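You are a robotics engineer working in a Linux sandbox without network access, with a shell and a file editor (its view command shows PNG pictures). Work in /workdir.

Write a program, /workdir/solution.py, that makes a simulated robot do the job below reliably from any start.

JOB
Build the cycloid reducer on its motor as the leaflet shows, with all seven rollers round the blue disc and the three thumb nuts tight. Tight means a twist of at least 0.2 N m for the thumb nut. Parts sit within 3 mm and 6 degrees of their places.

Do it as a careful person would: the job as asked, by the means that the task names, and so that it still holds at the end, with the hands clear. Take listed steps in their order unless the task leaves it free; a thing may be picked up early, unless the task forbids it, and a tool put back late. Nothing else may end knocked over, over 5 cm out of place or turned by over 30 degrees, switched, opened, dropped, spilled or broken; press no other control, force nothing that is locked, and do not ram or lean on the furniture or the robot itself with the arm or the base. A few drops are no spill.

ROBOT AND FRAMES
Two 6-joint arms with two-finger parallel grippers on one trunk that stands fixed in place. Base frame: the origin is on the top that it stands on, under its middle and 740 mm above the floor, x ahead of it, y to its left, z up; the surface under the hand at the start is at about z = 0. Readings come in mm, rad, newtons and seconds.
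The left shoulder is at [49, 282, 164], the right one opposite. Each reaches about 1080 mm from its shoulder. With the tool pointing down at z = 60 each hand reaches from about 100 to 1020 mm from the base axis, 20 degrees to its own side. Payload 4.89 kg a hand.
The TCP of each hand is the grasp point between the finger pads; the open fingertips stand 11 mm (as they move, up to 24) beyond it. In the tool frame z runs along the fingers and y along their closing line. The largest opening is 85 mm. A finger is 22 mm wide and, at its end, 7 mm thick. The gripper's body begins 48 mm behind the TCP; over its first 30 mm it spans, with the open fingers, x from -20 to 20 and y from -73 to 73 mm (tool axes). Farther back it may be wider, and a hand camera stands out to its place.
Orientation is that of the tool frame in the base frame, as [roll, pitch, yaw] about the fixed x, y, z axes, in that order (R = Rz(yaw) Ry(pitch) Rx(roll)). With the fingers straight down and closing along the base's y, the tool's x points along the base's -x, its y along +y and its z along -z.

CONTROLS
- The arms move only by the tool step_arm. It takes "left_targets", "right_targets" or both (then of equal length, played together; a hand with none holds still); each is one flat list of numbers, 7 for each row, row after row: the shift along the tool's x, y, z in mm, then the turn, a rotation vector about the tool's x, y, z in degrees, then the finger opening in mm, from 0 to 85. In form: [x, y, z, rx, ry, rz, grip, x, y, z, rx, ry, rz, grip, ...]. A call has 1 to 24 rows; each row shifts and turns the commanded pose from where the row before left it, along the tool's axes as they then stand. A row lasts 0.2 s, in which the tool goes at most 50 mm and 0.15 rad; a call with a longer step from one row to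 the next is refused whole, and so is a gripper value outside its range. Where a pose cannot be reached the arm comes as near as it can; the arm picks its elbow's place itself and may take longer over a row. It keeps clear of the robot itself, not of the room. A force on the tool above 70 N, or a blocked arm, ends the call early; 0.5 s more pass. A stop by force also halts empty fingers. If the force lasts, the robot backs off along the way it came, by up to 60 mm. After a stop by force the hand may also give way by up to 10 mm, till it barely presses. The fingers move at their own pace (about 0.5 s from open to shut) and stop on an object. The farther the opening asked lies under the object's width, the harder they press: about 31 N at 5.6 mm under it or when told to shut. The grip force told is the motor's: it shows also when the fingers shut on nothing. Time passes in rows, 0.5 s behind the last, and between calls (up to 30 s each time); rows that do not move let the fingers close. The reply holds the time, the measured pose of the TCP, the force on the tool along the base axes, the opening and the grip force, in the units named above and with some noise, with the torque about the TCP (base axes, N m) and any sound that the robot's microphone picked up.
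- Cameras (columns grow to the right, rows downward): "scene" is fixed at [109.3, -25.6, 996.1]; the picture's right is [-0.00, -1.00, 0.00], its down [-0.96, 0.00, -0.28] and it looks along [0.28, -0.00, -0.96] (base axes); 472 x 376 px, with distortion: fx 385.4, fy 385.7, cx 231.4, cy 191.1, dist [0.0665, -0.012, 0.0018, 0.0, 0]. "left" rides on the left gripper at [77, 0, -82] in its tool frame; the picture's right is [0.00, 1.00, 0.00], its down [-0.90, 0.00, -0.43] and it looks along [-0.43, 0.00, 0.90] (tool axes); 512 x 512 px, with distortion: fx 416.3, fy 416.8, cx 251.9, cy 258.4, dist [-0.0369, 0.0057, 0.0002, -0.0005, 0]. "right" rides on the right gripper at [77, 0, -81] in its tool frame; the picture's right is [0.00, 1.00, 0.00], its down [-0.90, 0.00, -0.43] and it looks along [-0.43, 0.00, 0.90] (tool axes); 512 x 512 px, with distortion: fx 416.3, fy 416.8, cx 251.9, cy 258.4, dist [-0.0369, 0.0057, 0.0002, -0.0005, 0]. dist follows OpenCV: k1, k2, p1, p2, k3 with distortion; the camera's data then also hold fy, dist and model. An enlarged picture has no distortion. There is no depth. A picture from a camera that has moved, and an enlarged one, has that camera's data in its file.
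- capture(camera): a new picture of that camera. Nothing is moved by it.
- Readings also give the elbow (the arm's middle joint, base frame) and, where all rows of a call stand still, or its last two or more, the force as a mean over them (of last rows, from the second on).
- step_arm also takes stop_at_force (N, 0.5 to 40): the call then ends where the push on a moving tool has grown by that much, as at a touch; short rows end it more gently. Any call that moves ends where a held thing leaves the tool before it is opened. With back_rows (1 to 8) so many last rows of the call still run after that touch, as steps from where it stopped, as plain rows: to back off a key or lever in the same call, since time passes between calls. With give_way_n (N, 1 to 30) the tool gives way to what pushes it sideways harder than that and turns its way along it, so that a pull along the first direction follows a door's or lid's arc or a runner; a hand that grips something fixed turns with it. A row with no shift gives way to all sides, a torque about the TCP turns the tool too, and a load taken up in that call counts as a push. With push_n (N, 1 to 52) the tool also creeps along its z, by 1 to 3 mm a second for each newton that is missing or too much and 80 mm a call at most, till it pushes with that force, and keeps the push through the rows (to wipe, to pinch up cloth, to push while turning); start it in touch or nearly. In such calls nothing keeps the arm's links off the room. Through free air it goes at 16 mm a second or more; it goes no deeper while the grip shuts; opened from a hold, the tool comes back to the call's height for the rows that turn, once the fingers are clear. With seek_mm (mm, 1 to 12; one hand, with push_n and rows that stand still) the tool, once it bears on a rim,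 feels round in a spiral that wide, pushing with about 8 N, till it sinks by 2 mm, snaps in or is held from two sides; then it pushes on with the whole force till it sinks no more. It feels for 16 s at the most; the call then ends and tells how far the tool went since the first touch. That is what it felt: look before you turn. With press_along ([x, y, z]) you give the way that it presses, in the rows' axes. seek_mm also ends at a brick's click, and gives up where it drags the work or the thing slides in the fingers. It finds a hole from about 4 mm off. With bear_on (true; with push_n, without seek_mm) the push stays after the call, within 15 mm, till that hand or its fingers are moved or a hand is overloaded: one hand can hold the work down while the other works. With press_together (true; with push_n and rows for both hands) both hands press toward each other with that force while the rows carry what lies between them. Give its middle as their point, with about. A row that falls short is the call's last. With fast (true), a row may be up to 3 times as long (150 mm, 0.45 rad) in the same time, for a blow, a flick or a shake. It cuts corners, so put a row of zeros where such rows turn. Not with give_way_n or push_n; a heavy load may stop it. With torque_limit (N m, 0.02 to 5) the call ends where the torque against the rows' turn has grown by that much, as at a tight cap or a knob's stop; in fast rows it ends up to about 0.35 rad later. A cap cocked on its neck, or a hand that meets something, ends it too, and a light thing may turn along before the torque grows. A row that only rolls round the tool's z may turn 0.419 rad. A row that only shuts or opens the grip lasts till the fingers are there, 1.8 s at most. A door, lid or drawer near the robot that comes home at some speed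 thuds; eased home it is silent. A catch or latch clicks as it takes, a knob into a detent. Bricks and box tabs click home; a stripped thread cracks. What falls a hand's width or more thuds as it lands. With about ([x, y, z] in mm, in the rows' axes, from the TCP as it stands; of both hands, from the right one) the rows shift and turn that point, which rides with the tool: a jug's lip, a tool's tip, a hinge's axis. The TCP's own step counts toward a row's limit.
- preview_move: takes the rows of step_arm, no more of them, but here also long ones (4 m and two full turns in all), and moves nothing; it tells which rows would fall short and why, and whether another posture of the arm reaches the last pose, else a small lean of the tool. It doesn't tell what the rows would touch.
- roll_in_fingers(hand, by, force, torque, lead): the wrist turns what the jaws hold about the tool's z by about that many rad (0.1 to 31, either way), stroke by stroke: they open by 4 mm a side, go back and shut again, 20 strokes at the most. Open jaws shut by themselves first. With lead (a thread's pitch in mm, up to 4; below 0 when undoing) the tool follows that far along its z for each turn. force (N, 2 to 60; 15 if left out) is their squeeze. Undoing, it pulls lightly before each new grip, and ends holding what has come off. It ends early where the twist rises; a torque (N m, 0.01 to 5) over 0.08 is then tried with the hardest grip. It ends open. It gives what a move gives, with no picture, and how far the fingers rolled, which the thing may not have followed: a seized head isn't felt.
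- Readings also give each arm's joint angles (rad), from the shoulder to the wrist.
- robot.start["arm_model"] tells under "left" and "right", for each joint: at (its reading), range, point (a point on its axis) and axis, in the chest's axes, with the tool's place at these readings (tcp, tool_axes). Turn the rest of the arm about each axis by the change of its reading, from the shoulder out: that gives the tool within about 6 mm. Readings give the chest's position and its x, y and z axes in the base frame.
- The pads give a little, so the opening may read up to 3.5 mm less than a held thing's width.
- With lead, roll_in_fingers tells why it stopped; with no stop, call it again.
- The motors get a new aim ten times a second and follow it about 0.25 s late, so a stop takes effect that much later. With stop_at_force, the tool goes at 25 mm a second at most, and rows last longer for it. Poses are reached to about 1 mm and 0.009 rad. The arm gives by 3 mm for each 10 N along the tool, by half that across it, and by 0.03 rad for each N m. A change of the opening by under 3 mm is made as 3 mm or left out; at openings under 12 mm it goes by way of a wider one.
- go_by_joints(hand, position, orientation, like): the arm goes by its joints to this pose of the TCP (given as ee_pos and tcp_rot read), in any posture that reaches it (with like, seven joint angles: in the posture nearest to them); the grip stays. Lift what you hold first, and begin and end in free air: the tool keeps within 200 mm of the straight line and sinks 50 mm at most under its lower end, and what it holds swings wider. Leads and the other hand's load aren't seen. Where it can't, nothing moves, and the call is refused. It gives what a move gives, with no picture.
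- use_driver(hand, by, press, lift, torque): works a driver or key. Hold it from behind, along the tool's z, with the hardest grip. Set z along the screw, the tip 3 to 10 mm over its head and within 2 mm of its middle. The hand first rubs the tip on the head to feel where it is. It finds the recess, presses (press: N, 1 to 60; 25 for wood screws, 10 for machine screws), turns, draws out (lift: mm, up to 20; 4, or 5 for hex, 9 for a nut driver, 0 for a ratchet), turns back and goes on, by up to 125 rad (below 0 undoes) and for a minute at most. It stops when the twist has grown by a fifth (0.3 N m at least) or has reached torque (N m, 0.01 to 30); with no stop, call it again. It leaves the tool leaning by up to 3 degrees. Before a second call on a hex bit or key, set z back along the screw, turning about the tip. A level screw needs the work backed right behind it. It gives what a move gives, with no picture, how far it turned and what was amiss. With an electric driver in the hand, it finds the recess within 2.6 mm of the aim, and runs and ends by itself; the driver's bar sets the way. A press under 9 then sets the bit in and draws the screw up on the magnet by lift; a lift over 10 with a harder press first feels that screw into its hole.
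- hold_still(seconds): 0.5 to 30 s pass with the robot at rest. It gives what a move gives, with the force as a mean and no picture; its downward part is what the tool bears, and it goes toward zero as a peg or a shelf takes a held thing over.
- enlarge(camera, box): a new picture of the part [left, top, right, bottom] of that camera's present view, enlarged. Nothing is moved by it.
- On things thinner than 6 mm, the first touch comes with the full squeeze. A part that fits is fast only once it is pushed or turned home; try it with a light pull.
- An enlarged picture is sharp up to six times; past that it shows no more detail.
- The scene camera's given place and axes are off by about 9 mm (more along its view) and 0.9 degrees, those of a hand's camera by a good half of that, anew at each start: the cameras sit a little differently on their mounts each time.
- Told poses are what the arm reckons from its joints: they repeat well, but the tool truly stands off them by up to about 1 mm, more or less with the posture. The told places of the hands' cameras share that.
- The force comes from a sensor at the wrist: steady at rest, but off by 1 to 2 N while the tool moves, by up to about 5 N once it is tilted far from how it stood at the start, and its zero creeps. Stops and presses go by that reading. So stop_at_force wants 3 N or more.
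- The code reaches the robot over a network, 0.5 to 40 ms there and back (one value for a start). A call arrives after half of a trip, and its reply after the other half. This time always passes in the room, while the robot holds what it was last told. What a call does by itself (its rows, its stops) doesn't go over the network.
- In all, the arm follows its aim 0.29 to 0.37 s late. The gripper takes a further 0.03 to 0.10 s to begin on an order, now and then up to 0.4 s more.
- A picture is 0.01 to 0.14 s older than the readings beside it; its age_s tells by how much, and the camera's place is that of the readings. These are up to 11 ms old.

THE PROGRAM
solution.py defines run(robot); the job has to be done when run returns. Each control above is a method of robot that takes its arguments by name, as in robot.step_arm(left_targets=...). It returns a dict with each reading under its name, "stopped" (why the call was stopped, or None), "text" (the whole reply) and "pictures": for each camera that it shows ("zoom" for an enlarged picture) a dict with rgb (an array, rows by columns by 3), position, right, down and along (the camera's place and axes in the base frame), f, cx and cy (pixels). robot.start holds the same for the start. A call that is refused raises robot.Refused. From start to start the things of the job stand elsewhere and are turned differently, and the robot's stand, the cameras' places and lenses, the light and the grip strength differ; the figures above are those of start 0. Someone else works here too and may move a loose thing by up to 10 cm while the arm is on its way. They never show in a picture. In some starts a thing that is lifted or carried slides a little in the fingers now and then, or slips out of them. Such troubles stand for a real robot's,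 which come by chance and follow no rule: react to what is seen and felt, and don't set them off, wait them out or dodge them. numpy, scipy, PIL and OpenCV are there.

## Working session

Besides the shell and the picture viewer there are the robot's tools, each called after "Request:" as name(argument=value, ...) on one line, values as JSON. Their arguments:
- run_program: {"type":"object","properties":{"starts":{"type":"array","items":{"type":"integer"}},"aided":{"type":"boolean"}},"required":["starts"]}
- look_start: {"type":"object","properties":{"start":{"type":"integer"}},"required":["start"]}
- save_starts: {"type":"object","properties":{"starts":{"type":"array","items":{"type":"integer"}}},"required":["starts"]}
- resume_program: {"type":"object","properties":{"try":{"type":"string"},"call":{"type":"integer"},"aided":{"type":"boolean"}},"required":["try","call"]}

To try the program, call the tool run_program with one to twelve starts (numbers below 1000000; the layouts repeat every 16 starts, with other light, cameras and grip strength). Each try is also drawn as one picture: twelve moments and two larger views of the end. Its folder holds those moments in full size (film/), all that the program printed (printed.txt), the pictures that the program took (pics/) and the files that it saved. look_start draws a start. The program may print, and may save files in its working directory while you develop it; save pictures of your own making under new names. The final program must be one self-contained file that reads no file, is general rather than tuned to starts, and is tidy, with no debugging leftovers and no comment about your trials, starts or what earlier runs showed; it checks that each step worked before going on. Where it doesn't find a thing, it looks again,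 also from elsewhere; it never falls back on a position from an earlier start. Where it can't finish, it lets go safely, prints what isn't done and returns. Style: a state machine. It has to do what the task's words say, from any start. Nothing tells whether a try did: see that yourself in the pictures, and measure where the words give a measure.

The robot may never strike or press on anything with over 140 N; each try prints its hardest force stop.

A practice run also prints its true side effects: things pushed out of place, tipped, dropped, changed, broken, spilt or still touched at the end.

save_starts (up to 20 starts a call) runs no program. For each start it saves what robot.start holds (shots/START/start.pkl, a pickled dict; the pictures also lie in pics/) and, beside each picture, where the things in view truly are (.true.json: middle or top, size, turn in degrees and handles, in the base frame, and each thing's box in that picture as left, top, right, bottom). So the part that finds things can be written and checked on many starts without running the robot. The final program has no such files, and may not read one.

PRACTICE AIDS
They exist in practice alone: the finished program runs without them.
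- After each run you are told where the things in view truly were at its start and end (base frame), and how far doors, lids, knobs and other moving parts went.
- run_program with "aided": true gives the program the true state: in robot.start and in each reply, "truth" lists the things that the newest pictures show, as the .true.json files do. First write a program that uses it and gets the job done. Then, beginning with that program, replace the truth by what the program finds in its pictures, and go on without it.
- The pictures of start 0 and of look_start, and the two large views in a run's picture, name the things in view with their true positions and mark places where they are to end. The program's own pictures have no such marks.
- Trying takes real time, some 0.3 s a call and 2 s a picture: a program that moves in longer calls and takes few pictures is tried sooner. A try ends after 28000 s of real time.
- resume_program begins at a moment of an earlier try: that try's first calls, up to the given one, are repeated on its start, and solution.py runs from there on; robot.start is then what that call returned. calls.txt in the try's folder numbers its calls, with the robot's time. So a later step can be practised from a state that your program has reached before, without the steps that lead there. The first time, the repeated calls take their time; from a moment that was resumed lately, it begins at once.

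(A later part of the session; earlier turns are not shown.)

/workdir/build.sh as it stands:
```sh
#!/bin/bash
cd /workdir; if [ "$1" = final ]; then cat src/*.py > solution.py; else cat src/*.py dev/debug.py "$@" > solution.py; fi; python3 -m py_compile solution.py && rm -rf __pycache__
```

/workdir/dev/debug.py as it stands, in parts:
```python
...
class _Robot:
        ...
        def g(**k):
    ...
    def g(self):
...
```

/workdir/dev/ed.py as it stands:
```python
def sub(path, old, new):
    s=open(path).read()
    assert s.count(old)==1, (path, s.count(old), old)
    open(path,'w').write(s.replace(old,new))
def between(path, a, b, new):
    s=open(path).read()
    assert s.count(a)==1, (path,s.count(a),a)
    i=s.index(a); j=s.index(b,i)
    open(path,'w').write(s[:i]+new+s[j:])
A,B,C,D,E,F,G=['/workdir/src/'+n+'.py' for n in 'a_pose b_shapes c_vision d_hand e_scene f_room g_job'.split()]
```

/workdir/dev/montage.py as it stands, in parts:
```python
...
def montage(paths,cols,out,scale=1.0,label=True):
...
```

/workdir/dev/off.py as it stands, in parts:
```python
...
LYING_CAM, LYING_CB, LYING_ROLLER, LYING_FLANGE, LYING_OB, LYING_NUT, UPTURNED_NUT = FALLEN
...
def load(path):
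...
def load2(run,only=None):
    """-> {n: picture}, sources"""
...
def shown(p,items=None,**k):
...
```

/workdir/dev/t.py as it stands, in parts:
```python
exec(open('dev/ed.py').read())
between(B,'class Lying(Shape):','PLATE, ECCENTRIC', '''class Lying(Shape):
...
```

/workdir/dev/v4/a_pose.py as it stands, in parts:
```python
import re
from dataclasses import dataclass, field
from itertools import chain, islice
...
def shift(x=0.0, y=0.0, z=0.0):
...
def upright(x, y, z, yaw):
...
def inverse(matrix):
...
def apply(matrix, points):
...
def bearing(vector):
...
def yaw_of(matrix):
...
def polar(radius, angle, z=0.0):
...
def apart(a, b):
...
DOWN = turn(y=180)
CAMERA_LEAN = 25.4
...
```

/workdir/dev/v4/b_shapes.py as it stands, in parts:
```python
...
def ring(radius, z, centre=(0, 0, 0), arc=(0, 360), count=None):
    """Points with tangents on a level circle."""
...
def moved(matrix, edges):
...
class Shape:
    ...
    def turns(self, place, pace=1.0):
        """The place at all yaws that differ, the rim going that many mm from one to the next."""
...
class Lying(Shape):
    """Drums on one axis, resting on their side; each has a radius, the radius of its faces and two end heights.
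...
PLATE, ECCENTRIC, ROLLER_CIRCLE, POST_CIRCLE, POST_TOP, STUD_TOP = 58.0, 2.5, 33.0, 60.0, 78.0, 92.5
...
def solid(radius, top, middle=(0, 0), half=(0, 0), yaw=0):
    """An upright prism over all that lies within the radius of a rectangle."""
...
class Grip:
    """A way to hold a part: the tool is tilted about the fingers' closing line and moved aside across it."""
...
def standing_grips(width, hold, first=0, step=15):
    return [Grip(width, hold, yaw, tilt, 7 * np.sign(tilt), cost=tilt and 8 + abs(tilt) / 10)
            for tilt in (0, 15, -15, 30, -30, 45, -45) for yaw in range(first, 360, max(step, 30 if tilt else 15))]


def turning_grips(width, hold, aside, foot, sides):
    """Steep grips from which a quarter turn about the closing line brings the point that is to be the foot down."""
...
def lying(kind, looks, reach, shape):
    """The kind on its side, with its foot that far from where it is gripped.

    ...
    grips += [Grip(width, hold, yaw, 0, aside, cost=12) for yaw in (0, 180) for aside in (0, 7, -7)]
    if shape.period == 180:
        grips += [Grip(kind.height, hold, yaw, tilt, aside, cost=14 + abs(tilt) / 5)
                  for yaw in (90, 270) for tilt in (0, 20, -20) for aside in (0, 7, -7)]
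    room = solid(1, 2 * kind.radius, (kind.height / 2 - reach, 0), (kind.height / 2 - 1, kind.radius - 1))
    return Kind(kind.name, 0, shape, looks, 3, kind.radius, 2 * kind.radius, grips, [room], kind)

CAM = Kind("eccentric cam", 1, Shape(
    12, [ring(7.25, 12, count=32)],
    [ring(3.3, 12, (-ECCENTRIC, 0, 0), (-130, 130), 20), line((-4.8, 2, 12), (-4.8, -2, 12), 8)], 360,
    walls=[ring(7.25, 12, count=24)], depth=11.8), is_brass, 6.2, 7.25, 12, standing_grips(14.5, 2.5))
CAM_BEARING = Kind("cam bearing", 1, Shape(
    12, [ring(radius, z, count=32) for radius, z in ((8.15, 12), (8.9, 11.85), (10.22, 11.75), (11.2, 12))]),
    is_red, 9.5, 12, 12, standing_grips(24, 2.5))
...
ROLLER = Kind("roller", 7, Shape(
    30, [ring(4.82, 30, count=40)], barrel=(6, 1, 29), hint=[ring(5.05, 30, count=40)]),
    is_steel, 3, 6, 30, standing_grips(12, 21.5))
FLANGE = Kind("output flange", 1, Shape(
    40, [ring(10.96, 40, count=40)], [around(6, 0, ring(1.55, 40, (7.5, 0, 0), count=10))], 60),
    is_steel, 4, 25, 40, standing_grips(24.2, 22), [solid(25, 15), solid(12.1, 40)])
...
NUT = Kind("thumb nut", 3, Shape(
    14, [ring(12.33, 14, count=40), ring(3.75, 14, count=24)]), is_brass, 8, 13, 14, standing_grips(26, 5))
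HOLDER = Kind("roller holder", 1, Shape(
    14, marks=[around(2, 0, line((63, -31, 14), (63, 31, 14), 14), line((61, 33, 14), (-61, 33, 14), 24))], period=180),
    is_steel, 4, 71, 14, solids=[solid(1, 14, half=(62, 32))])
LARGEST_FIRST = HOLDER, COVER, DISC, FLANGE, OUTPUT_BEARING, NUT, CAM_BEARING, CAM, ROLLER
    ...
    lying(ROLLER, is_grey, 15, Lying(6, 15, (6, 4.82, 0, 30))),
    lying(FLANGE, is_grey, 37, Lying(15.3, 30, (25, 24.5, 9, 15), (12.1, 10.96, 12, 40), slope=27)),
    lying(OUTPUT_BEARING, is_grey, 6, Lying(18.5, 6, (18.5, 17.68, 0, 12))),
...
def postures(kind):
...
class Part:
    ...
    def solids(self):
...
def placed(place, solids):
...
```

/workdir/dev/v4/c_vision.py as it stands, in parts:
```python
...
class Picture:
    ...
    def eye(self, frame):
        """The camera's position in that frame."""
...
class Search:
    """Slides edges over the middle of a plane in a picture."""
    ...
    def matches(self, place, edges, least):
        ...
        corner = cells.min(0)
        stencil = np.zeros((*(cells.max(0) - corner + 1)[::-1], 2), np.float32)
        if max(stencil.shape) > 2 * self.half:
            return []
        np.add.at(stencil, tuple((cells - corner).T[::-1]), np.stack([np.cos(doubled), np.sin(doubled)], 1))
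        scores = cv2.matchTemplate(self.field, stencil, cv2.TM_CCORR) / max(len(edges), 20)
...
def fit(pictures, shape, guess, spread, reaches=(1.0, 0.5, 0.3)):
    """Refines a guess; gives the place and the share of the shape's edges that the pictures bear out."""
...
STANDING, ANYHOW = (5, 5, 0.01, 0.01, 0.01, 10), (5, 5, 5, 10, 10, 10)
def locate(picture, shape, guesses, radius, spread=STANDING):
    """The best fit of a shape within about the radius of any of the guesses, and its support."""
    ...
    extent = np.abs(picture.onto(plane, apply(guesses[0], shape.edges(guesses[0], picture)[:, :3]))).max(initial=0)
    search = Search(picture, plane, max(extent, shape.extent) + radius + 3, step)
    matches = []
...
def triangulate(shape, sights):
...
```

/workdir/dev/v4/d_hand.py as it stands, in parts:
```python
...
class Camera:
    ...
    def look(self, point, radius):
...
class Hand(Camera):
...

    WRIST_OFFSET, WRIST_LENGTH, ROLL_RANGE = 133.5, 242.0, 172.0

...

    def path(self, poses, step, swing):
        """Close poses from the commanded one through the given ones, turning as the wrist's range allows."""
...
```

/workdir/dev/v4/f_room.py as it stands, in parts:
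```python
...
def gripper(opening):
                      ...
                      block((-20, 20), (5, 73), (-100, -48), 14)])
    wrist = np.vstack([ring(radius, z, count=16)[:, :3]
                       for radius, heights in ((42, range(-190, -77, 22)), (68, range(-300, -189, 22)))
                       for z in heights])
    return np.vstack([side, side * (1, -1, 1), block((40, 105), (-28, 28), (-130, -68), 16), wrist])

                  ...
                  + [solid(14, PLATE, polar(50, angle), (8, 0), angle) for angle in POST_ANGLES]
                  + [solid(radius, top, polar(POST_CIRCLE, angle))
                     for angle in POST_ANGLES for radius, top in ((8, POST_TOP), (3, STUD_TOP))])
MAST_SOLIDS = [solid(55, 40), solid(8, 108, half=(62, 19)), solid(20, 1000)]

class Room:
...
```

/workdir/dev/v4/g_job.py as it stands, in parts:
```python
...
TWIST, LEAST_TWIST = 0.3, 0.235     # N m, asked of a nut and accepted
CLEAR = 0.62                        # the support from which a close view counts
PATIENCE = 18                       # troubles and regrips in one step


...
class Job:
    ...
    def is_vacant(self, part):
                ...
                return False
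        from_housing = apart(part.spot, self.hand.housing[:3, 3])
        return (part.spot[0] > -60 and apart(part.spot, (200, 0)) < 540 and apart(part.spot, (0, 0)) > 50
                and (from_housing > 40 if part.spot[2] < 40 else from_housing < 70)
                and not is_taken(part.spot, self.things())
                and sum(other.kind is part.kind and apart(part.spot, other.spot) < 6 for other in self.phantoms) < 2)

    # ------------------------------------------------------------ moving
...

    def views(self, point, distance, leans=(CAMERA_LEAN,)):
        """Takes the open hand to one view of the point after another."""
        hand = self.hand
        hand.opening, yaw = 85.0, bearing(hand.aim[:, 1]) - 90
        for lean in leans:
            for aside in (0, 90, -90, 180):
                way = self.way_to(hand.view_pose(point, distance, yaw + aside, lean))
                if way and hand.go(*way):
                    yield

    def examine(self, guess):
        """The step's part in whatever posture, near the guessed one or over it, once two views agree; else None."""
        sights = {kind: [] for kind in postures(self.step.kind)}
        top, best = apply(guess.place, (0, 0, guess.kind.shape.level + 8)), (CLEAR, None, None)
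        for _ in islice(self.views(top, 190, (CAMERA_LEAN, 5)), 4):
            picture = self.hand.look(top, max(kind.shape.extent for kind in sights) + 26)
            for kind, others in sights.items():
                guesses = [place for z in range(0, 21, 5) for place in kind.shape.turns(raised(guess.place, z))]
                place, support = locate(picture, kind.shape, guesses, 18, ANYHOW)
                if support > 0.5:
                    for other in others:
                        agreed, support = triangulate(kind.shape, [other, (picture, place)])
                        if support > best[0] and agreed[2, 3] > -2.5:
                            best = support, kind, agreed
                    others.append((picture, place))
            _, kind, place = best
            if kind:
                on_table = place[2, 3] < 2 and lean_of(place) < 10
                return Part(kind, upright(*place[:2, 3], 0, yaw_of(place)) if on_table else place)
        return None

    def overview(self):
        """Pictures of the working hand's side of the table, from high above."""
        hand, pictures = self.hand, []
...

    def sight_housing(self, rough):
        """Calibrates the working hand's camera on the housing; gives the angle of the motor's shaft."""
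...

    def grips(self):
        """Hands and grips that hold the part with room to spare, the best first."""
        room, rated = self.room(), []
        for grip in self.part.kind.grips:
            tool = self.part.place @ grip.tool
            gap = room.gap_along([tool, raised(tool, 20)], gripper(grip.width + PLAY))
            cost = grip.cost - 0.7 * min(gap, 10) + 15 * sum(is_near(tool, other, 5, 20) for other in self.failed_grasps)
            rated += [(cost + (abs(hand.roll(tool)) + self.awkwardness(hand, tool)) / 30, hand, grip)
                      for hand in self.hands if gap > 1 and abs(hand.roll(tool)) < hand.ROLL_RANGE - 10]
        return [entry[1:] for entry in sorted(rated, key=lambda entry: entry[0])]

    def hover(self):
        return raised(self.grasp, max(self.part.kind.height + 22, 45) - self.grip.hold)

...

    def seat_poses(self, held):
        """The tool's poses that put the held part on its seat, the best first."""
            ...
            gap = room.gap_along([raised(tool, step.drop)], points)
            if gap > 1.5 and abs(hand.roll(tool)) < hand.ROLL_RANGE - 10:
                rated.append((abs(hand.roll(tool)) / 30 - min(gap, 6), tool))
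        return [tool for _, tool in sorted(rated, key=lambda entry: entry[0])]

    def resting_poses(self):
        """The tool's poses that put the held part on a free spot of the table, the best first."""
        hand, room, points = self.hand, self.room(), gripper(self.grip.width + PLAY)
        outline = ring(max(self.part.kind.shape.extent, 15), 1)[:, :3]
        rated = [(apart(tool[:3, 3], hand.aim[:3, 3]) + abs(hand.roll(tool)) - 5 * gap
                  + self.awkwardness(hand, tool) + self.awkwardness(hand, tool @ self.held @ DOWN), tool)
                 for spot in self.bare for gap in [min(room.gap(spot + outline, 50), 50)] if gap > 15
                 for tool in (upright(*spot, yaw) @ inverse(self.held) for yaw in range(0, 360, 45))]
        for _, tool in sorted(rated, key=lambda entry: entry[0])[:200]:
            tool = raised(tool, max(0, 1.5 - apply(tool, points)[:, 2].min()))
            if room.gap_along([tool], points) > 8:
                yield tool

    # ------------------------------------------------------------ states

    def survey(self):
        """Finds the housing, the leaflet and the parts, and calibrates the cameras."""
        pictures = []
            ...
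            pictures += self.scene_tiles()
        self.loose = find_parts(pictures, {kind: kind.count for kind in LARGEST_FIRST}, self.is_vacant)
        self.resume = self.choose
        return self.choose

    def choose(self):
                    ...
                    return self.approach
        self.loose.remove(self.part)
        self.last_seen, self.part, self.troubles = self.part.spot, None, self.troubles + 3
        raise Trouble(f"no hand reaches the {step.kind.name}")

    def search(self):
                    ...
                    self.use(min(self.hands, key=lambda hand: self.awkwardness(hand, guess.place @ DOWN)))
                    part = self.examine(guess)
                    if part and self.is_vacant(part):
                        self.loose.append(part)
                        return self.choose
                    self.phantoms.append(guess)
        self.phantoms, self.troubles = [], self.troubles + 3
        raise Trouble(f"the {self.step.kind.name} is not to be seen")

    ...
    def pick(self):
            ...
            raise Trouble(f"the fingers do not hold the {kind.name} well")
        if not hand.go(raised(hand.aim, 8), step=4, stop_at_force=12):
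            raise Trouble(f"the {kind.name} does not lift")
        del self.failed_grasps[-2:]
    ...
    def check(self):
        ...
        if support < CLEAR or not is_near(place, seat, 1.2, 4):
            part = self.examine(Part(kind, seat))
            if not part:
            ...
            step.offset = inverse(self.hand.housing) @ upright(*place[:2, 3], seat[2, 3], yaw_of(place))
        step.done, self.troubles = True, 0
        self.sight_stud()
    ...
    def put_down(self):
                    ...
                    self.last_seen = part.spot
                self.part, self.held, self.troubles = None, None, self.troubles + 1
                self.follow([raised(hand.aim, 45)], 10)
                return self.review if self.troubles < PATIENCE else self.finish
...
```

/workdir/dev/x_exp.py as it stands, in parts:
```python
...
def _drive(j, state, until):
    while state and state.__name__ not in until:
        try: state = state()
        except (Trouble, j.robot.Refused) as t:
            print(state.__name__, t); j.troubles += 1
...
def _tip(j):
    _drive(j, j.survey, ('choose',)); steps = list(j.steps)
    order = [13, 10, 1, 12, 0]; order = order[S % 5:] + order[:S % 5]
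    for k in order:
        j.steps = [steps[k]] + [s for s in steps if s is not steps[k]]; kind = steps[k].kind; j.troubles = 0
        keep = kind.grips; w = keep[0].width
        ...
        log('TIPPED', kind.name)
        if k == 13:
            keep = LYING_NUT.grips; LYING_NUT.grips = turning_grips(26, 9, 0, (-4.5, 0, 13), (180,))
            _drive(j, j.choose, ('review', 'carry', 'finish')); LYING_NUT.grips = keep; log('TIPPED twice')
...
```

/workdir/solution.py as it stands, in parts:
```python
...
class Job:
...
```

```bash
cd /workdir; python3 - <<'E'
exec(open('dev/ed.py').read())
# crash guard
sub(C,"""        stencil = np.zeros((*(cells.max(0) - corner + 1)[::-1], 2), np.float32)
        if max(stencil.shape) > 2 * self.half:
            return []
""","""        if np.ptp(start, axis=0).max() > (2 * self.half - 2) * self.step:
            return []
        stencil = np.zeros((*(cells.max(0) - corner + 1)[::-1], 2), np.float32)
""")
sub(C,"search = Search(picture, plane, max(extent, shape.extent) + radius + 3, step)",
      "search = Search(picture, plane, np.clip(extent, shape.extent, shape.extent + 60) + radius + 3, step)")
# grips
sub(B,"""    return [Grip(width, hold, yaw, tilt, 7 * np.sign(tilt), cost=tilt and 8 + abs(tilt) / 10)
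            for tilt in (0, 15, -15, 30, -30, 45, -45) for yaw in range(first, 360, max(step, 30 if tilt else 15))]
""","""    \"\"\"Grips from straight above, and tilted ones for a part that stands close to something.\"\"\"
    return ([Grip(width, hold, yaw) for yaw in range(first, 360, step)]
            + [Grip(width, hold, yaw, side * tilt, side * aside, cost=cost)
               for tilt, aside, cost in ((15, 7, 9), (30, 7, 11), (45, 7, 13), (20, -6, 15))
               for side in (1, -1) for yaw in range(first, 360, max(step, 30))])
""")
sub(B,"""    if shape.period == 180:
        grips += [Grip(kind.height, hold, yaw, tilt, aside, cost=14 + abs(tilt) / 5)
                  for yaw in (90, 270) for tilt in (0, 20, -20) for aside in (0, 7, -7)]
""","""    if kind.height < 40:
        grips += [Grip(kind.height, hold, yaw, tilt, aside, cost=14 + abs(tilt) / 5)
                  for yaw in (90, 270) for tilt in (0, 20, -20, 40, -40) for aside in (0, 7, -7)]
        grips += [Grip(width, hold, yaw, 20 * side, side * (2 - kind.height / 2), cost=20)
                  for yaw in (0, 180) for side in (1, -1)]
""")
sub(D,"""    def path(self, poses, step, swing):""","""    def suits(self, tool):
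        \"\"\"Whether the last joint has travel to spare at this pose, and the forearm's end stays high.\"\"\"
        link = np.cross(polar(1, self.heading(tool) + 90), tool[:3, 2])
        height = apply(tool, (0, 0, -self.WRIST_LENGTH))[2] + self.WRIST_LINK * link[2] / np.linalg.norm(link)
        return abs(self.roll(tool)) < self.ROLL_RANGE - 10 and height > 145

    def path(self, poses, step, swing):""")
sub(D,"WRIST_OFFSET, WRIST_LENGTH, ROLL_RANGE = 133.5, 242.0, 172.0","WRIST_OFFSET, WRIST_LINK, WRIST_LENGTH, ROLL_RANGE = 133.5, 100.0, 242.0, 172.0")
sub(F,"""    wrist = np.vstack([ring(radius, z, count=16)[:, :3]
                       for radius, heights in ((42, range(-190, -77, 22)), (68, range(-300, -189, 22)))
                       for z in heights])
""","""    wrist = np.vstack([ring(radius, z, count=radius // 2)[:, :3]
                       for radius, heights in ((44, range(-190, -77, 14)), (72, range(-302, -189, 14)))
                       for z in heights])
""")
sub(F,"""                  + [solid(radius, top, polar(POST_CIRCLE, angle))
                     for angle in POST_ANGLES for radius, top in ((8, POST_TOP), (3, STUD_TOP))])
""","""                  + [solid(8, STUD_TOP, polar(POST_CIRCLE, angle)) for angle in POST_ANGLES])
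""")
sub(A,"from dataclasses import","from collections import Counter\nfrom dataclasses import")
# job
sub(G,"CLEAR = 0.62                        # the support from which a close view counts\n",
      "CLEAR, SURE = 0.62, 0.72            # the support that counts for a thing that is expected, and for a find\n")
sub(G,"PATIENCE = 18                       # troubles and regrips in one step\n",
      "PATIENCE, PHANTOMS = 18, 48         # in one step: troubles and regrips; false finds\n")
sub(G,"""        from_housing = apart(part.spot, self.hand.housing[:3, 3])
        return (part.spot[0] > -60 and apart(part.spot, (200, 0)) < 540 and apart(part.spot, (0, 0)) > 50
                and (from_housing > 40 if part.spot[2] < 40 else from_housing < 70)
                and not is_taken(part.spot, self.things())
""","""        from_housing = apart(part.spot, self.hand.housing[:3, 3])
        return (part.spot[0] > -60 and apart(part.spot, (200, 0)) < 540 and apart(part.spot, (0, 0)) > 50
                and (from_housing > 36 if part.spot[2] < 40 else from_housing < 70)
                and (part.spot[2] < 3 or self.room().gap(part.spot[None] * (1, 1, 0.7), 50) < part.kind.radius)
                and not is_taken(part.spot, self.things())
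""")
between(G,"    def views(self","    def overview",'''    def views(self, point, distance, leans=(CAMERA_LEAN,)):
        """Takes the open hand to one view of the point after another, the unhindered ones first."""
        hand, room = self.hand, self.room()
        hand.opening, yaw = 85.0, bearing(hand.aim[:, 1]) - 90
        tools = [hand.view_pose(point, distance, yaw + aside, lean)
                 for asides in ((0, 90, -90, 180), (45, -45, 135, -135)) for lean in leans for aside in asides]
        for tool in sorted(tools, key=lambda tool: room.gap(np.linspace(point, (tool @ hand.mount)[:3, 3])[3:]) < 6):
            way = self.way_to(tool)
            if way and hand.go(*way):
                yield

    def examine(self, guess, least):
        """The step's part in whatever posture, near the guessed one or over it, once two views agree; else None."""
        sights = {kind: [] for kind in postures(self.step.kind)}
        top, best = apply(guess.place, (0, 0, guess.kind.shape.level + 8)), (least, None, None)
        for _ in islice(self.views(top, 190, (CAMERA_LEAN, 10)), 4):
            picture = self.hand.look(top, max(kind.shape.extent for kind in sights) + 26)
            for kind, others in sights.items():
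                guesses = [place for z in range(0, 21, 5) for place in kind.shape.turns(raised(guess.place, z), 1.5)]
                place, support = locate(picture, kind.shape, guesses, 18, ANYHOW)
                if support > 0.5:
                    for other in others:
                        agreed, support = triangulate(kind.shape, [other, (picture, place)])
                        if support > best[0] and agreed[2, 3] > -2.5:
                            best = support, kind, agreed
                    others.append((picture, place))
            _, kind, place = best
            if kind:
                on_table = place[2, 3] < 2 and lean_of(place) < 10
                return Part(kind, upright(*place[:2, 3], 0, yaw_of(place)) if on_table else place)
        return None

''')
sub(G,"""    def sight_housing(self, rough):""",'''    def take_stock(self, pictures, missing=None):
        """Finds the parts that are yet to be fitted, but for one of the missing kind."""
        counts = Counter([HOLDER] + [step.kind for step in self.steps if not step.done]) - Counter([missing])
        self.loose = []
        self.loose = find_parts(pictures, {kind: counts[kind] for kind in LARGEST_FIRST}, self.is_vacant)

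    def sight_housing(self, rough):''')
sub(G,"""        self.loose = find_parts(pictures, {kind: kind.count for kind in LARGEST_FIRST}, self.is_vacant)
        self.resume = self.choose
        return self.choose
""",'''        self.take_stock(pictures)
        self.resume = self.choose
        return self.choose

    def resurvey(self):
        """Finds the other parts anew, since one that is taken to be in the way may have moved."""
        self.resume = self.choose
        self.take_stock(list(chain(*self.outlooks(None))), self.step.kind)
        return self.choose
''')
between(G,"    def grips(self):","    def hover",'''    def grips(self):
        """Hands and grips that hold the part with room to spare, the best first."""
        room, rated = self.room(), []
        for grip in self.part.kind.grips:
            tool = self.part.place @ grip.tool
            gap = room.gap_along([tool, raised(tool, 20)], gripper(grip.width + PLAY))
            failures = sum(is_near(tool, other, 5, 20) for other in self.failed_grasps)
            cost = grip.cost - 0.7 * min(gap, 10) + 15 * failures
            rated += [(cost + (abs(hand.roll(tool)) + self.awkwardness(hand, tool)) / 30, hand, grip)
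                      for hand in self.hands if gap > 1 and failures < 2 and hand.suits(tool)]
        return [entry[1:] for entry in sorted(rated, key=lambda entry: entry[0])]

''')
sub(G,"            if gap > 1.5 and abs(hand.roll(tool)) < hand.ROLL_RANGE - 10:\n","            if gap > 1.5 and hand.suits(tool):\n")
sub(G,"""    def seat_poses(self, held):""",'''    def way_out(self):
        """The shift that draws the gripped part from under the housing's rim, if it is there."""
        room, part = self.room(), self.part
        if self.is_ready() or part.spot[2] > 40:
            return shift()
        points = np.vstack([apply(self.hand.aim, gripper(self.grip.width)),
                            ring(part.kind.shape.extent, PLATE - 10, (*part.spot[:2], 0))[:, :3]])
        ways = [polar(length, angle, 1.5) for length in (0, 8, 16) for angle in range(0, 360, 30)]
        return shift(*max(ways, key=lambda way: room.gap(points + way, 2)))

    def seat_poses(self, held):''')
between(G,"    def resting_poses(self):","    # ------------------------------------------------------------ states",'''    def resting_poses(self):
        """The tool's poses that put the held part on a free spot where it can be gripped well, the best first."""
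        hand, room, points = self.hand, self.room(), gripper(self.grip.width + PLAY)
        outline = ring(max(self.part.kind.shape.extent, 15), 1)[:, :3]
        regrips = [self.held @ grip.tool for grip in self.part.kind.grips if not grip.cost]
        rated = [(apart(tool[:3, 3], hand.aim[:3, 3]) + abs(hand.roll(tool)) - 5 * gap
                  + self.awkwardness(hand, tool) + self.awkwardness(hand, tool @ self.held @ DOWN), tool)
                 for spot in self.bare for gap in [min(room.gap(spot + outline, 50), 50)] if gap > 15
                 for tool in (upright(*spot, yaw) @ inverse(self.held) for yaw in range(0, 360, 45))
                 if hand.suits(tool)]
        for _, tool in sorted(rated, key=lambda entry: entry[0])[:200]:
            tool = raised(tool, max(0, 1.5 - apply(tool, points)[:, 2].min()))
            if room.gap_along([tool], points) > 8 and any(
                    hand.suits(tool @ regrip) and room.gap_along([tool @ regrip], points) > 8 for regrip in regrips):
                yield tool

''')
sub(G,"""        self.loose.remove(self.part)
        self.last_seen, self.part, self.troubles = self.part.spot, None, self.troubles + 3
""","""        self.phantoms.append(self.part)
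        self.last_seen, self.part = self.part.spot, None
        self.resume, self.troubles = self.resurvey, self.troubles + 3
""")
sub(G,"""                    part = self.examine(guess)
                    if part and self.is_vacant(part):
                        self.loose.append(part)
                        return self.choose
                    self.phantoms.append(guess)
        self.phantoms, self.troubles = [], self.troubles + 3
""","""                    part = self.examine(guess, SURE)
                    if part and self.is_vacant(part):
                        self.loose.append(part)
                        return self.choose
                    self.phantoms.append(guess)
                    if len(self.phantoms) > PHANTOMS:
                        return self.finish
        self.troubles += 4
""")
sub(G,"part = self.examine(Part(kind, seat))","part = self.examine(Part(kind, seat), CLEAR)")
sub(G,"step.done, self.troubles = True, 0","step.done, self.troubles, self.phantoms = True, 0, []")
sub(G,"""        if not hand.go(raised(hand.aim, 8), step=4, stop_at_force=12):
""","""        free = self.way_out() @ hand.aim
        if not hand.go(free, raised(free, 8), step=4, stop_at_force=12):
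""")
sub(G,"""                self.part, self.held, self.troubles = None, None, self.troubles + 1
""","""                self.bare = [spot for spot in self.bare if apart(spot, part.spot) > 20]
                self.part, self.held, self.troubles = None, None, self.troubles + 1
""")
E
grep -n "Traceback" -A22 runs/021_start1001/log.txt | tail -24 | cut -c1-160
```

```text
81:Traceback (most recent call last):
82-  File "solution.py", line 1526, in run
83-    try: _main(j)
84-         ~~~~~^^^
85-  File "solution.py", line 1583, in _main
86-    elif S < 2000: _tip(j)
87-                   ~~~~^^^
88-  File "solution.py", line 1558, in _tip
89-    st = _drive(j, j.choose, ('carry', 'finish'))
90-  File "solution.py", line 1532, in _drive
91-    try: state = state()
92-                 ~~~~~^^
93-  File "solution.py", line 1515, in g
94-    try: return f(self)
95-                ~^^^^^^
96-  File "solution.py", line 1308, in pick
97-    place, support = self.sight(kind.shape, [part.place], 4, (2, 2, 0.01, 0.1, 0.1, 3))
98-                     ~~~~~~~~~~^^^^^^^^^^^^^^^^^^^^^^^^^^^^^^^^^^^^^^^^^^^^^^^^^^^^^^^^
99-  File "solution.py", line 1080, in sight
100-    return locate(picture, shape, guesses, radius, spread)
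101-  File "solution.py", line 1496, in locate
102-    pl, su = _locate(picture, shape, guesses, radius, spread)
103-             ~~~~~~~^^^^^^^^^^^^^^^^^^^^^^^^^^^^^^^^^^^^^^^^^
```

```bash
cd /workdir; grep -n -B6 -A3 "fingers' way" runs/021_start1003/log.txt | cut -c1-200; grep -n -B7 "does not lift\|do not hold" runs/021_start2000/log.txt runs/021_start2003/log.txt | cut -d- -f2- | cut -c1-200; grep -v "^   #\|^   pic" runs/021_start1002/log.txt | grep -A3 "nut" | awk '!/triangulated/ || $NF>0.7' | grep -v "^RECOVER\|^CHOOSE\|found\|--" | head -30 | cut -c1-150
```

```text
286-   #330 t472/771 r   w34.4 F[ 3.  -1.2  0.8] at [ 418. -235.  138.]  
287-   #331 t474/773 r   w34.4 F[ 3.7 -1.2  1.4] at [ 418. -235.   92.]  
288-   pic 332 LYING_FLANGE: moved [0.18 0.09 0.  ] tilt [0. 0.] yaw 0.1 support 0.83
289-PICK 0 output flange 
290-   #333 t477/781 r   w34.0 F[ 3.4 -1.   0.9] at [ 418. -235.   84.]  
291-   #334 t480/784 r  stop=8 w32.1 F[ 3.6 -1.   0.8] at [ 418. -235.   49.]  stopped in row 10 (right hand): touch
292:  TROUBLE something is in the fingers' way
293-RECOVER 0 output flange 
294-   #335 t481/785 r   w34.9 F[ 3.4 -0.9  1. ] at [ 417. -235.   49.]  
295-   #336 t484/788 r   w34.9 F[ 3.4 -1.1  0.8] at [ 417. -235.  141.]  
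584-   pic 556 ROLLER: moved [-0.34  0.12  0.  ] tilt [ 0. -0.] yaw -0.0 support 0.90
585-PICK 4 roller 
586-   #557 t800/1179 r   w21.9 F[-0.4  0.   0.1] at [385.  49.  68.]  
587-   #558 t802/1180 r  stop=8 w21.9 F[ 0.7 -0.3  0. ] at [385.  49.  46.]  
588-   #559 t804/1181 r   w11.9 F[ 0.  -0.4  0.1] at [385.  49.  46.]  
589-   pic 560 ROLLER: moved [-0.05  0.24  0.  ] tilt [ 0.01 -0.01] yaw 0.0 support 0.98
590-   #561 t805/1184 r  stop=12 w4.1 F[-0.4 -0.3  1.5] at [386.  49.  54.]  stopped in row 3 (right hand): the held thing left the tool
runs/021_start2000/log.txt:591:  TROUBLE the roller does not lift
-
741-   #693 t864/1375 r   w40.5 F[-1.  -2.   0.2] at [228.  55.  75.]  
742-   pic 694 LYING_ROLLER: moved [-0.   -0.84  0.  ] tilt [-0. -0.] yaw 0.3 support 0.72
743-PICK 6 roller 
744-   #695 t866/1378 r   w40.5 F[-1.2 -1.5  1. ] at [228.  55.  68.]  
745-   #696 t868/1380 r  stop=8 w40.5 F[-1.6 -1.8  0.8] at [228.  55.  32.]  
746-   #697 t870/1392 r   w22.8 F[-4.1  1.5  4.6] at [228.  56.  34.]  
747-   pic 698 LYING_ROLLER: moved [-0.25  0.79 -0.  ] tilt [-0.  0.] yaw -1.5 support 0.81
runs/021_start2003/log.txt:748:  TROUBLE the fingers do not hold the roller well
APPROACH 0 cam bearing right [24.0, 2.0, 390.0, -35.0, -7.0, 0.0]
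PICK 0 cam bearing 
APPROACH 0 thumb nut right [26.0, 6.0, 390.0, -35.0, 0.0, 0.0]
PICK 0 thumb nut 
PUT_DOWN 0 thumb nut 
TIPPED thumb nut
SEARCH 0 thumb nut 
   triangulated [426, 429] at [ 256.12 -196.19   -0.15] lean 0.3 yaw 44.8 support 0.94
  TROUBLE no hand reaches the thumb nut
SEARCH 0 thumb nut 
   triangulated [439, 443] at [ 256.01 -196.19   -0.6 ] lean 0.1 yaw 44.7 support 0.99
  TROUBLE no hand reaches the thumb nut
SEARCH 0 thumb nut 
   triangulated [453, 456] at [ 255.89 -195.95   -0.28] lean 0.1 yaw 44.8 support 0.96
  TROUBLE no hand reaches the thumb nut
SEARCH 0 thumb nut 
   triangulated [466, 469] at [ 255.94 -196.48   -0.17] lean 0.4 yaw 44.4 support 0.96
  TROUBLE no hand reaches the thumb nut
SEARCH 0 thumb nut 
   triangulated [479, 482] at [ 256.05 -196.34   -0.48] lean 0.3 yaw 45.4 support 0.96
  TROUBLE no hand reaches the thumb nut
TIPPED twice
SEARCH 0 thumb nut 
   triangulated [492, 496] at [ 256.13 -196.12    0.08] lean 0.1 yaw 45.0 support 0.95
APPROACH 0 thumb nut right [26.0, 9.0, 0.0, 55.0, 0.0, 0.0]
PICK 0 thumb nut 
PUT_DOWN 0 thumb nut 
  TROUBLE stopped in row 11 (right hand): the held thing left the tool; the commanded pose is now the measured one
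PUT_DOWN 0 thumb nut 
SEARCH 0 output flange 
```

```bash
cd /workdir; python3 - <<'E'
exec(open('dev/ed.py').read())
sub(B,"lying(FLANGE, is_grey, 37, Lying(15.3, 30,","lying(FLANGE, is_grey, 42, Lying(12.6, 36,")
s=open('dev/x_exp.py').read()
s=s.replace("order = [13, 10, 1, 12, 0]; order = order[S % 5:] + order[:S % 5]","order = [13, 10] if S % 2 else [10, 13]")
s=s.replace("    while state and state.__name__ not in until:\n","    while state and state.__name__ not in until:\n        if time.time() - _T0 > 3000: print('TIME'); return None\n")
s=s.replace("""        if k == 13:
            keep = LYING_NUT.grips;""","""        if k == 13 and S % 2:
            keep = LYING_NUT.grips;""")
s=s.replace("turning_grips(26, 9, 0, (-4.5, 0, 13), (180,))","turning_grips(26, 9, 0, (-4.5, 0, 13), (180,)) + [g for g in keep if g.cost]")
s=s.replace("        j.steps = [steps[k]]","        j.phantoms = []; j.steps = [steps[k]]")
open('dev/x_exp.py','w').write(s)
E
cat > dev/t_flange.py <<'E'
exec(open('/workdir/dev/off.py').read())
P,H=load2('021_start2007',{869,873,883,886,896,899,909,912})
ims=[];S=[]
for n,p in P.items():
    t=time.time(); g=upright(349,-238,0,162)
    pl,su=locate(p,LYING_FLANGE.shape,[q for z in range(0,21,5) for q in LYING_FLANGE.shape.turns(raised(g,z),1.5)],18,ANYHOW)
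    print(n,pl[:3,3],yaw_of(pl),su,time.time()-t); S.append((p,pl)); ims.append(shown(p,[(LYING_FLANGE.shape,pl)]))
for a,b in zip(S[::2],S[1::2]):
    pl,su=triangulate(LYING_FLANGE.shape,[a,b]); print(pl[:3,3],lean_of(pl),su)
montage(ims[:4],4,'/workdir/dev/m1.png',.6)
E
python3 dev/t_flange.py
```

```text
869 [ 349.48 -237.58    0.63] 162.36564157293395 0.7944404482841492 4.886551856994629
873 [ 348.75 -238.26   -0.09] 161.63142016531876 0.7749325037002563 4.57810115814209
883 [ 348.24 -238.4     0.56] 162.38337136932506 0.7935051918029785 4.862335205078125
886 [ 347.44 -237.88    1.03] 162.55936472072162 0.8576455116271973 4.808462858200073
896 [ 347.36 -237.75    0.97] 162.47271416868892 0.8776273131370544 4.965786933898926
899 [ 348.48 -238.35    0.28] 162.2982531364562 0.7726244330406189 4.771493911743164
909 [ 348.48 -238.11    0.16] 162.46490485786853 0.7978775501251221 4.669835090637207
912 [ 347.38 -237.53    0.85] 162.44851421955318 0.8831918239593506 4.474940776824951
[ 348.71 -237.82   -1.18] 2.0800417023036797 0.7604495286941528
[ 348.14 -237.84   -0.23] 0.6062942951792925 0.7558213770389557
[ 348.18 -237.73   -0.71] 0.43167094615769735 0.8074904680252075
[ 348.45 -237.59   -0.59] 1.2578278007133157 0.7795442938804626
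```

View /workdir/dev/m1.png

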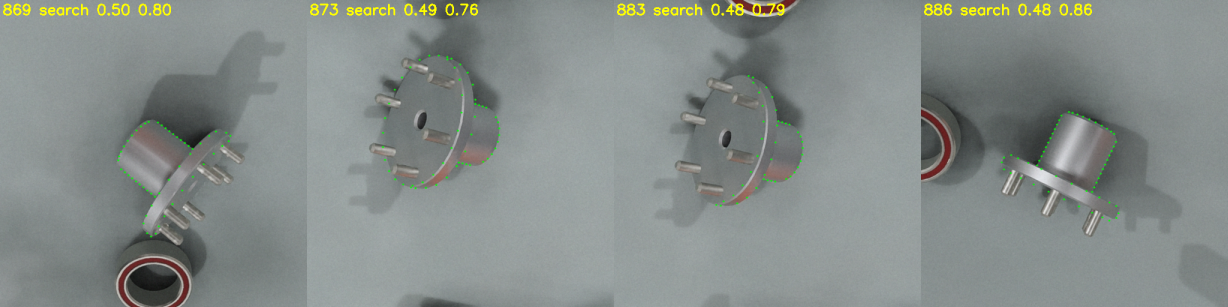

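```bash
cd /workdir; cat > dev/t_flange2.py <<'E'
exec(open('/workdir/dev/off.py').read())
P,H=load2('021_start2007',{869,873,883,886,896,899,909,912}); P=list(P.values())
for lo,hi,r,f,sl in [(9,15,25,24.5,27),(10,15,25,24.5,27),(11,15,25,24.5,27),(10,15,25,24.9,27),(10,15,25,24,27),(10,14,25,24.5,27),(11,16,25,24.5,27),(10,16,25,24.5,27),(10,15,25,24.5,28),(10,15,25,24.5,26)]:
    sh=Lying(12.6,36,(r,f,lo,hi),(12.1,10.96,12,40),slope=sl); g=upright(348.3,-237.8,0,162.3)
    print(lo,hi,r,f,sl,np.array([fit([a,b],sh,g,ANYHOW,(1.5,1,.5,.3))[1] for a,b in zip(P[::2],P[1::2])]))
E
python3 dev/t_flange2.py
```

```text
9 15 25 24.5 27 [0.78 0.82 0.84 0.85]
10 15 25 24.5 27 [0.9  0.93 0.9  0.93]
11 15 25 24.5 27 [0.78 0.84 0.86 0.85]
10 15 25 24.9 27 [0.9  0.94 0.91 0.94]
10 15 25 24 27 [0.8  0.87 0.83 0.85]
10 14 25 24.5 27 [0.72 0.87 0.89 0.89]
11 16 25 24.5 27 [0.78 0.77 0.79 0.81]
10 16 25 24.5 27 [0.8  0.83 0.81 0.83]
10 15 25 24.5 28 [0.9  0.93 0.9  0.93]
10 15 25 24.5 26 [0.9  0.93 0.9  0.93]
```

```bash
cd /workdir; sed -i 's/(25, 24.5, 9, 15)/(25, 24.8, 10, 15)/' src/b_shapes.py; ./build.sh dev/x_exp.py; python3 -m pyflakes solution.py 2>/dev/null | head; cat > dev/t_plan.py <<'E'
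exec(open('/workdir/dev/off.py').read())
class R:
    start=pickle.load(open('/workdir/shots/7/start.pkl','rb')); Refused=KeyError
    def preview_move(s,**k): return {'text':''}
j=Job(R())
for h in j.hands: h.housing=upright(300,-75,0,20)
j.loose=[Part(HOLDER,upright(233,100,0,0)),Part(NUT,upright(185,-176,0,0))]
j.bare=[np.array((x,y,0.)) for x in range(210,511,25) for y in range(-325,326,25) if y>200 or y<-200]
for kind,z,xy in ((LYING_NUT,0,(410,-175)),(CAM_BEARING,11,(300+49*np.cos(.9),-75+49*np.sin(.9))),(ROLLER,0,(200,-250)),(LYING_FLANGE,0,(348,-238))):
    j.part=Part(kind,upright(*xy,z,0)); t=time.time(); g=j.grips(); print(kind.name,len(g),j.is_vacant(j.part),time.time()-t)
    if g:
        j.hand,j.grip=g[0]; j.hand.aim=j.grasp; print(vars(j.grip)['tilt'],j.grip.aside,j.way_out()[:3,3]); j.held=inverse(j.grip.tool)@j.grip.foot
        t=time.time(); r=list(islice(j.resting_poses(),3)); print([( (p@j.held)[:3,3].round(),round(yaw_of(p@j.held))) for p in r],time.time()-t); t=time.time(); print(bool(j.way_to(raised(r[0],15),[r[0]])),time.time()-t); j.held=None
E
python3 dev/t_plan.py
```

```text
thumb nut 71 True 0.2902810573577881
55 0 [0.  0.  1.5]
[(array([ 435., -225.,    0.]), 0), (array([ 460., -225.,    0.]), 0), (array([ 410., -225.,    0.]), 0)] 0.12082982063293457
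True 0.013711929321289062
cam bearing 0 True 0.8605861663818359
roller 184 True 0.8738853931427002
0 0 [0. 0. 0.]
[(array([ 235., -225.,    0.]), 0), (array([ 210., -250.,    0.]), 0), (array([ 260., -225.,    0.]), 0)] 0.12325811386108398
True 0.010403633117675781
output flange 12 True 0.056429386138916016
55 0.40000000000000036 [0.  0.  1.5]
[(array([ 385., -225.,    0.]), 0), (array([ 410., -250.,    0.]), 0), (array([ 410., -225.,    0.]), 0)] 0.11864137649536133
True 0.01368260383605957
```

```bash
cd /workdir; python3 - <<'E'
exec(open('dev/ed.py').read())
between(B,"def standing_grips(","def turning_grips",'''def standing_grips(width, hold, first=0, step=15):
    """Grips from straight above, and tilted ones for a part that stands close to something."""
    return [Grip(width, hold, yaw, side * tilt, side * aside, cost)
            for tilt, aside, cost in ((0, 0, 0), (15, 7, 9), (30, 7, 11), (45, 7, 13), (20, -6, 15))
            for side in ((1, -1) if tilt else (1,)) for yaw in range(first, 360, step)]


''')
E
python3 dev/t_plan.py | head -8; ./build.sh dev/x_exp.py
```

```text
thumb nut 71 True 0.28705525398254395
55 0 [0.  0.  1.5]
[(array([ 435., -225.,    0.]), 0), (array([ 460., -225.,    0.]), 0), (array([ 410., -225.,    0.]), 0)] 0.11655330657958984
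True 0.01244974136352539
cam bearing 0 True 1.315751075744629
roller 321 True 1.3389573097229004
0 0 [0. 0. 0.]
[(array([ 235., -225.,    0.]), 0), (array([ 210., -250.,    0.]), 0), (array([ 260., -225.,    0.]), 0)] 0.11746668815612793
```

```bash
cd /workdir; cat > dev/t_plan2.py <<'E'
exec(open('/workdir/dev/off.py').read())
room=Room(placed(np.eye(4),HOUSING_SOLIDS),None)
for kind,r in ((CAM_BEARING,49),(ROLLER,46),(NUT,50),(CAM,45)):
  for ang in (30,15,0):
    p=upright(*polar(r,ang)[:2],11,0); g0=kind.grips[0]; out=[]
    for t,a in ((15,-6),(20,-6),(30,-3),(30,0),(45,0),(45,7),(60,7)):
        out.append(max(room.gap_along([p@Grip(g0.width,g0.hold,y,s*t,s*a).tool],gripper(g0.width+PLAY)) for s in (1,-1) for y in range(0,360,15)))
    print(kind.name,r,ang,np.round(out,1))
p=upright(*polar(49,30)[:2],11,0); pts=gripper(34); w=apply(p@Grip(24,2.5,30,20,-6).tool,pts)
g=np.where(w[:,2:]>room.solids[:,-1]+.7,15,gaps_aside(w,room.solids)); i,k=np.unravel_index(g.argmin(),g.shape); print(g.min(),pts[i],w[i],room.solids[k])
E
python3 dev/t_plan2.py
```

```text
cam bearing 49 30 [ 2.5  2.7  0.8 -1.6  0.1 -4.4 -0.9]
cam bearing 49 15 [-2.1 -1.2 -1.3 -3.1 -1.8 -5.3 -2.5]
cam bearing 49 0 [ -7.2  -7.   -9.1 -11.7  -9.8 -13.7 -10.8]
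roller 46 30 [-2.3 -2.2 -4.3 -6.8 -5.1 -9.8 -6.2]
roller 46 15 [-5.3 -4.5 -4.3 -6.8 -5.1 -9.8 -6.2]
roller 46 0 [ -7.7  -7.4  -8.9 -10.8  -9.5 -11.5 -10.3]
thumb nut 50 30 [ 3.6  4.   2.1 -0.3  1.5 -3.   0.5]
thumb nut 50 15 [-1.  -0.3 -1.2 -3.1 -1.7 -5.2 -2.5]
thumb nut 50 0 [ -6.3  -6.1  -8.2 -10.8  -8.8 -13.8  -9.9]
eccentric cam 45 30 [ -2.9  -2.8  -4.9  -7.3  -5.6 -10.3  -6.7]
eccentric cam 45 15 [ -6.3  -4.9  -4.9  -7.3  -5.6 -10.3  -6.7]
eccentric cam 45 0 [-10.7  -8.7 -10.3 -12.1 -10.8 -12.5 -11.6]
2.7157475419666426 [11.   17.   23.02] [30.11 37.01 21.3 ] [ 0.  0.  0.  0.  0. 45. 58.]
```

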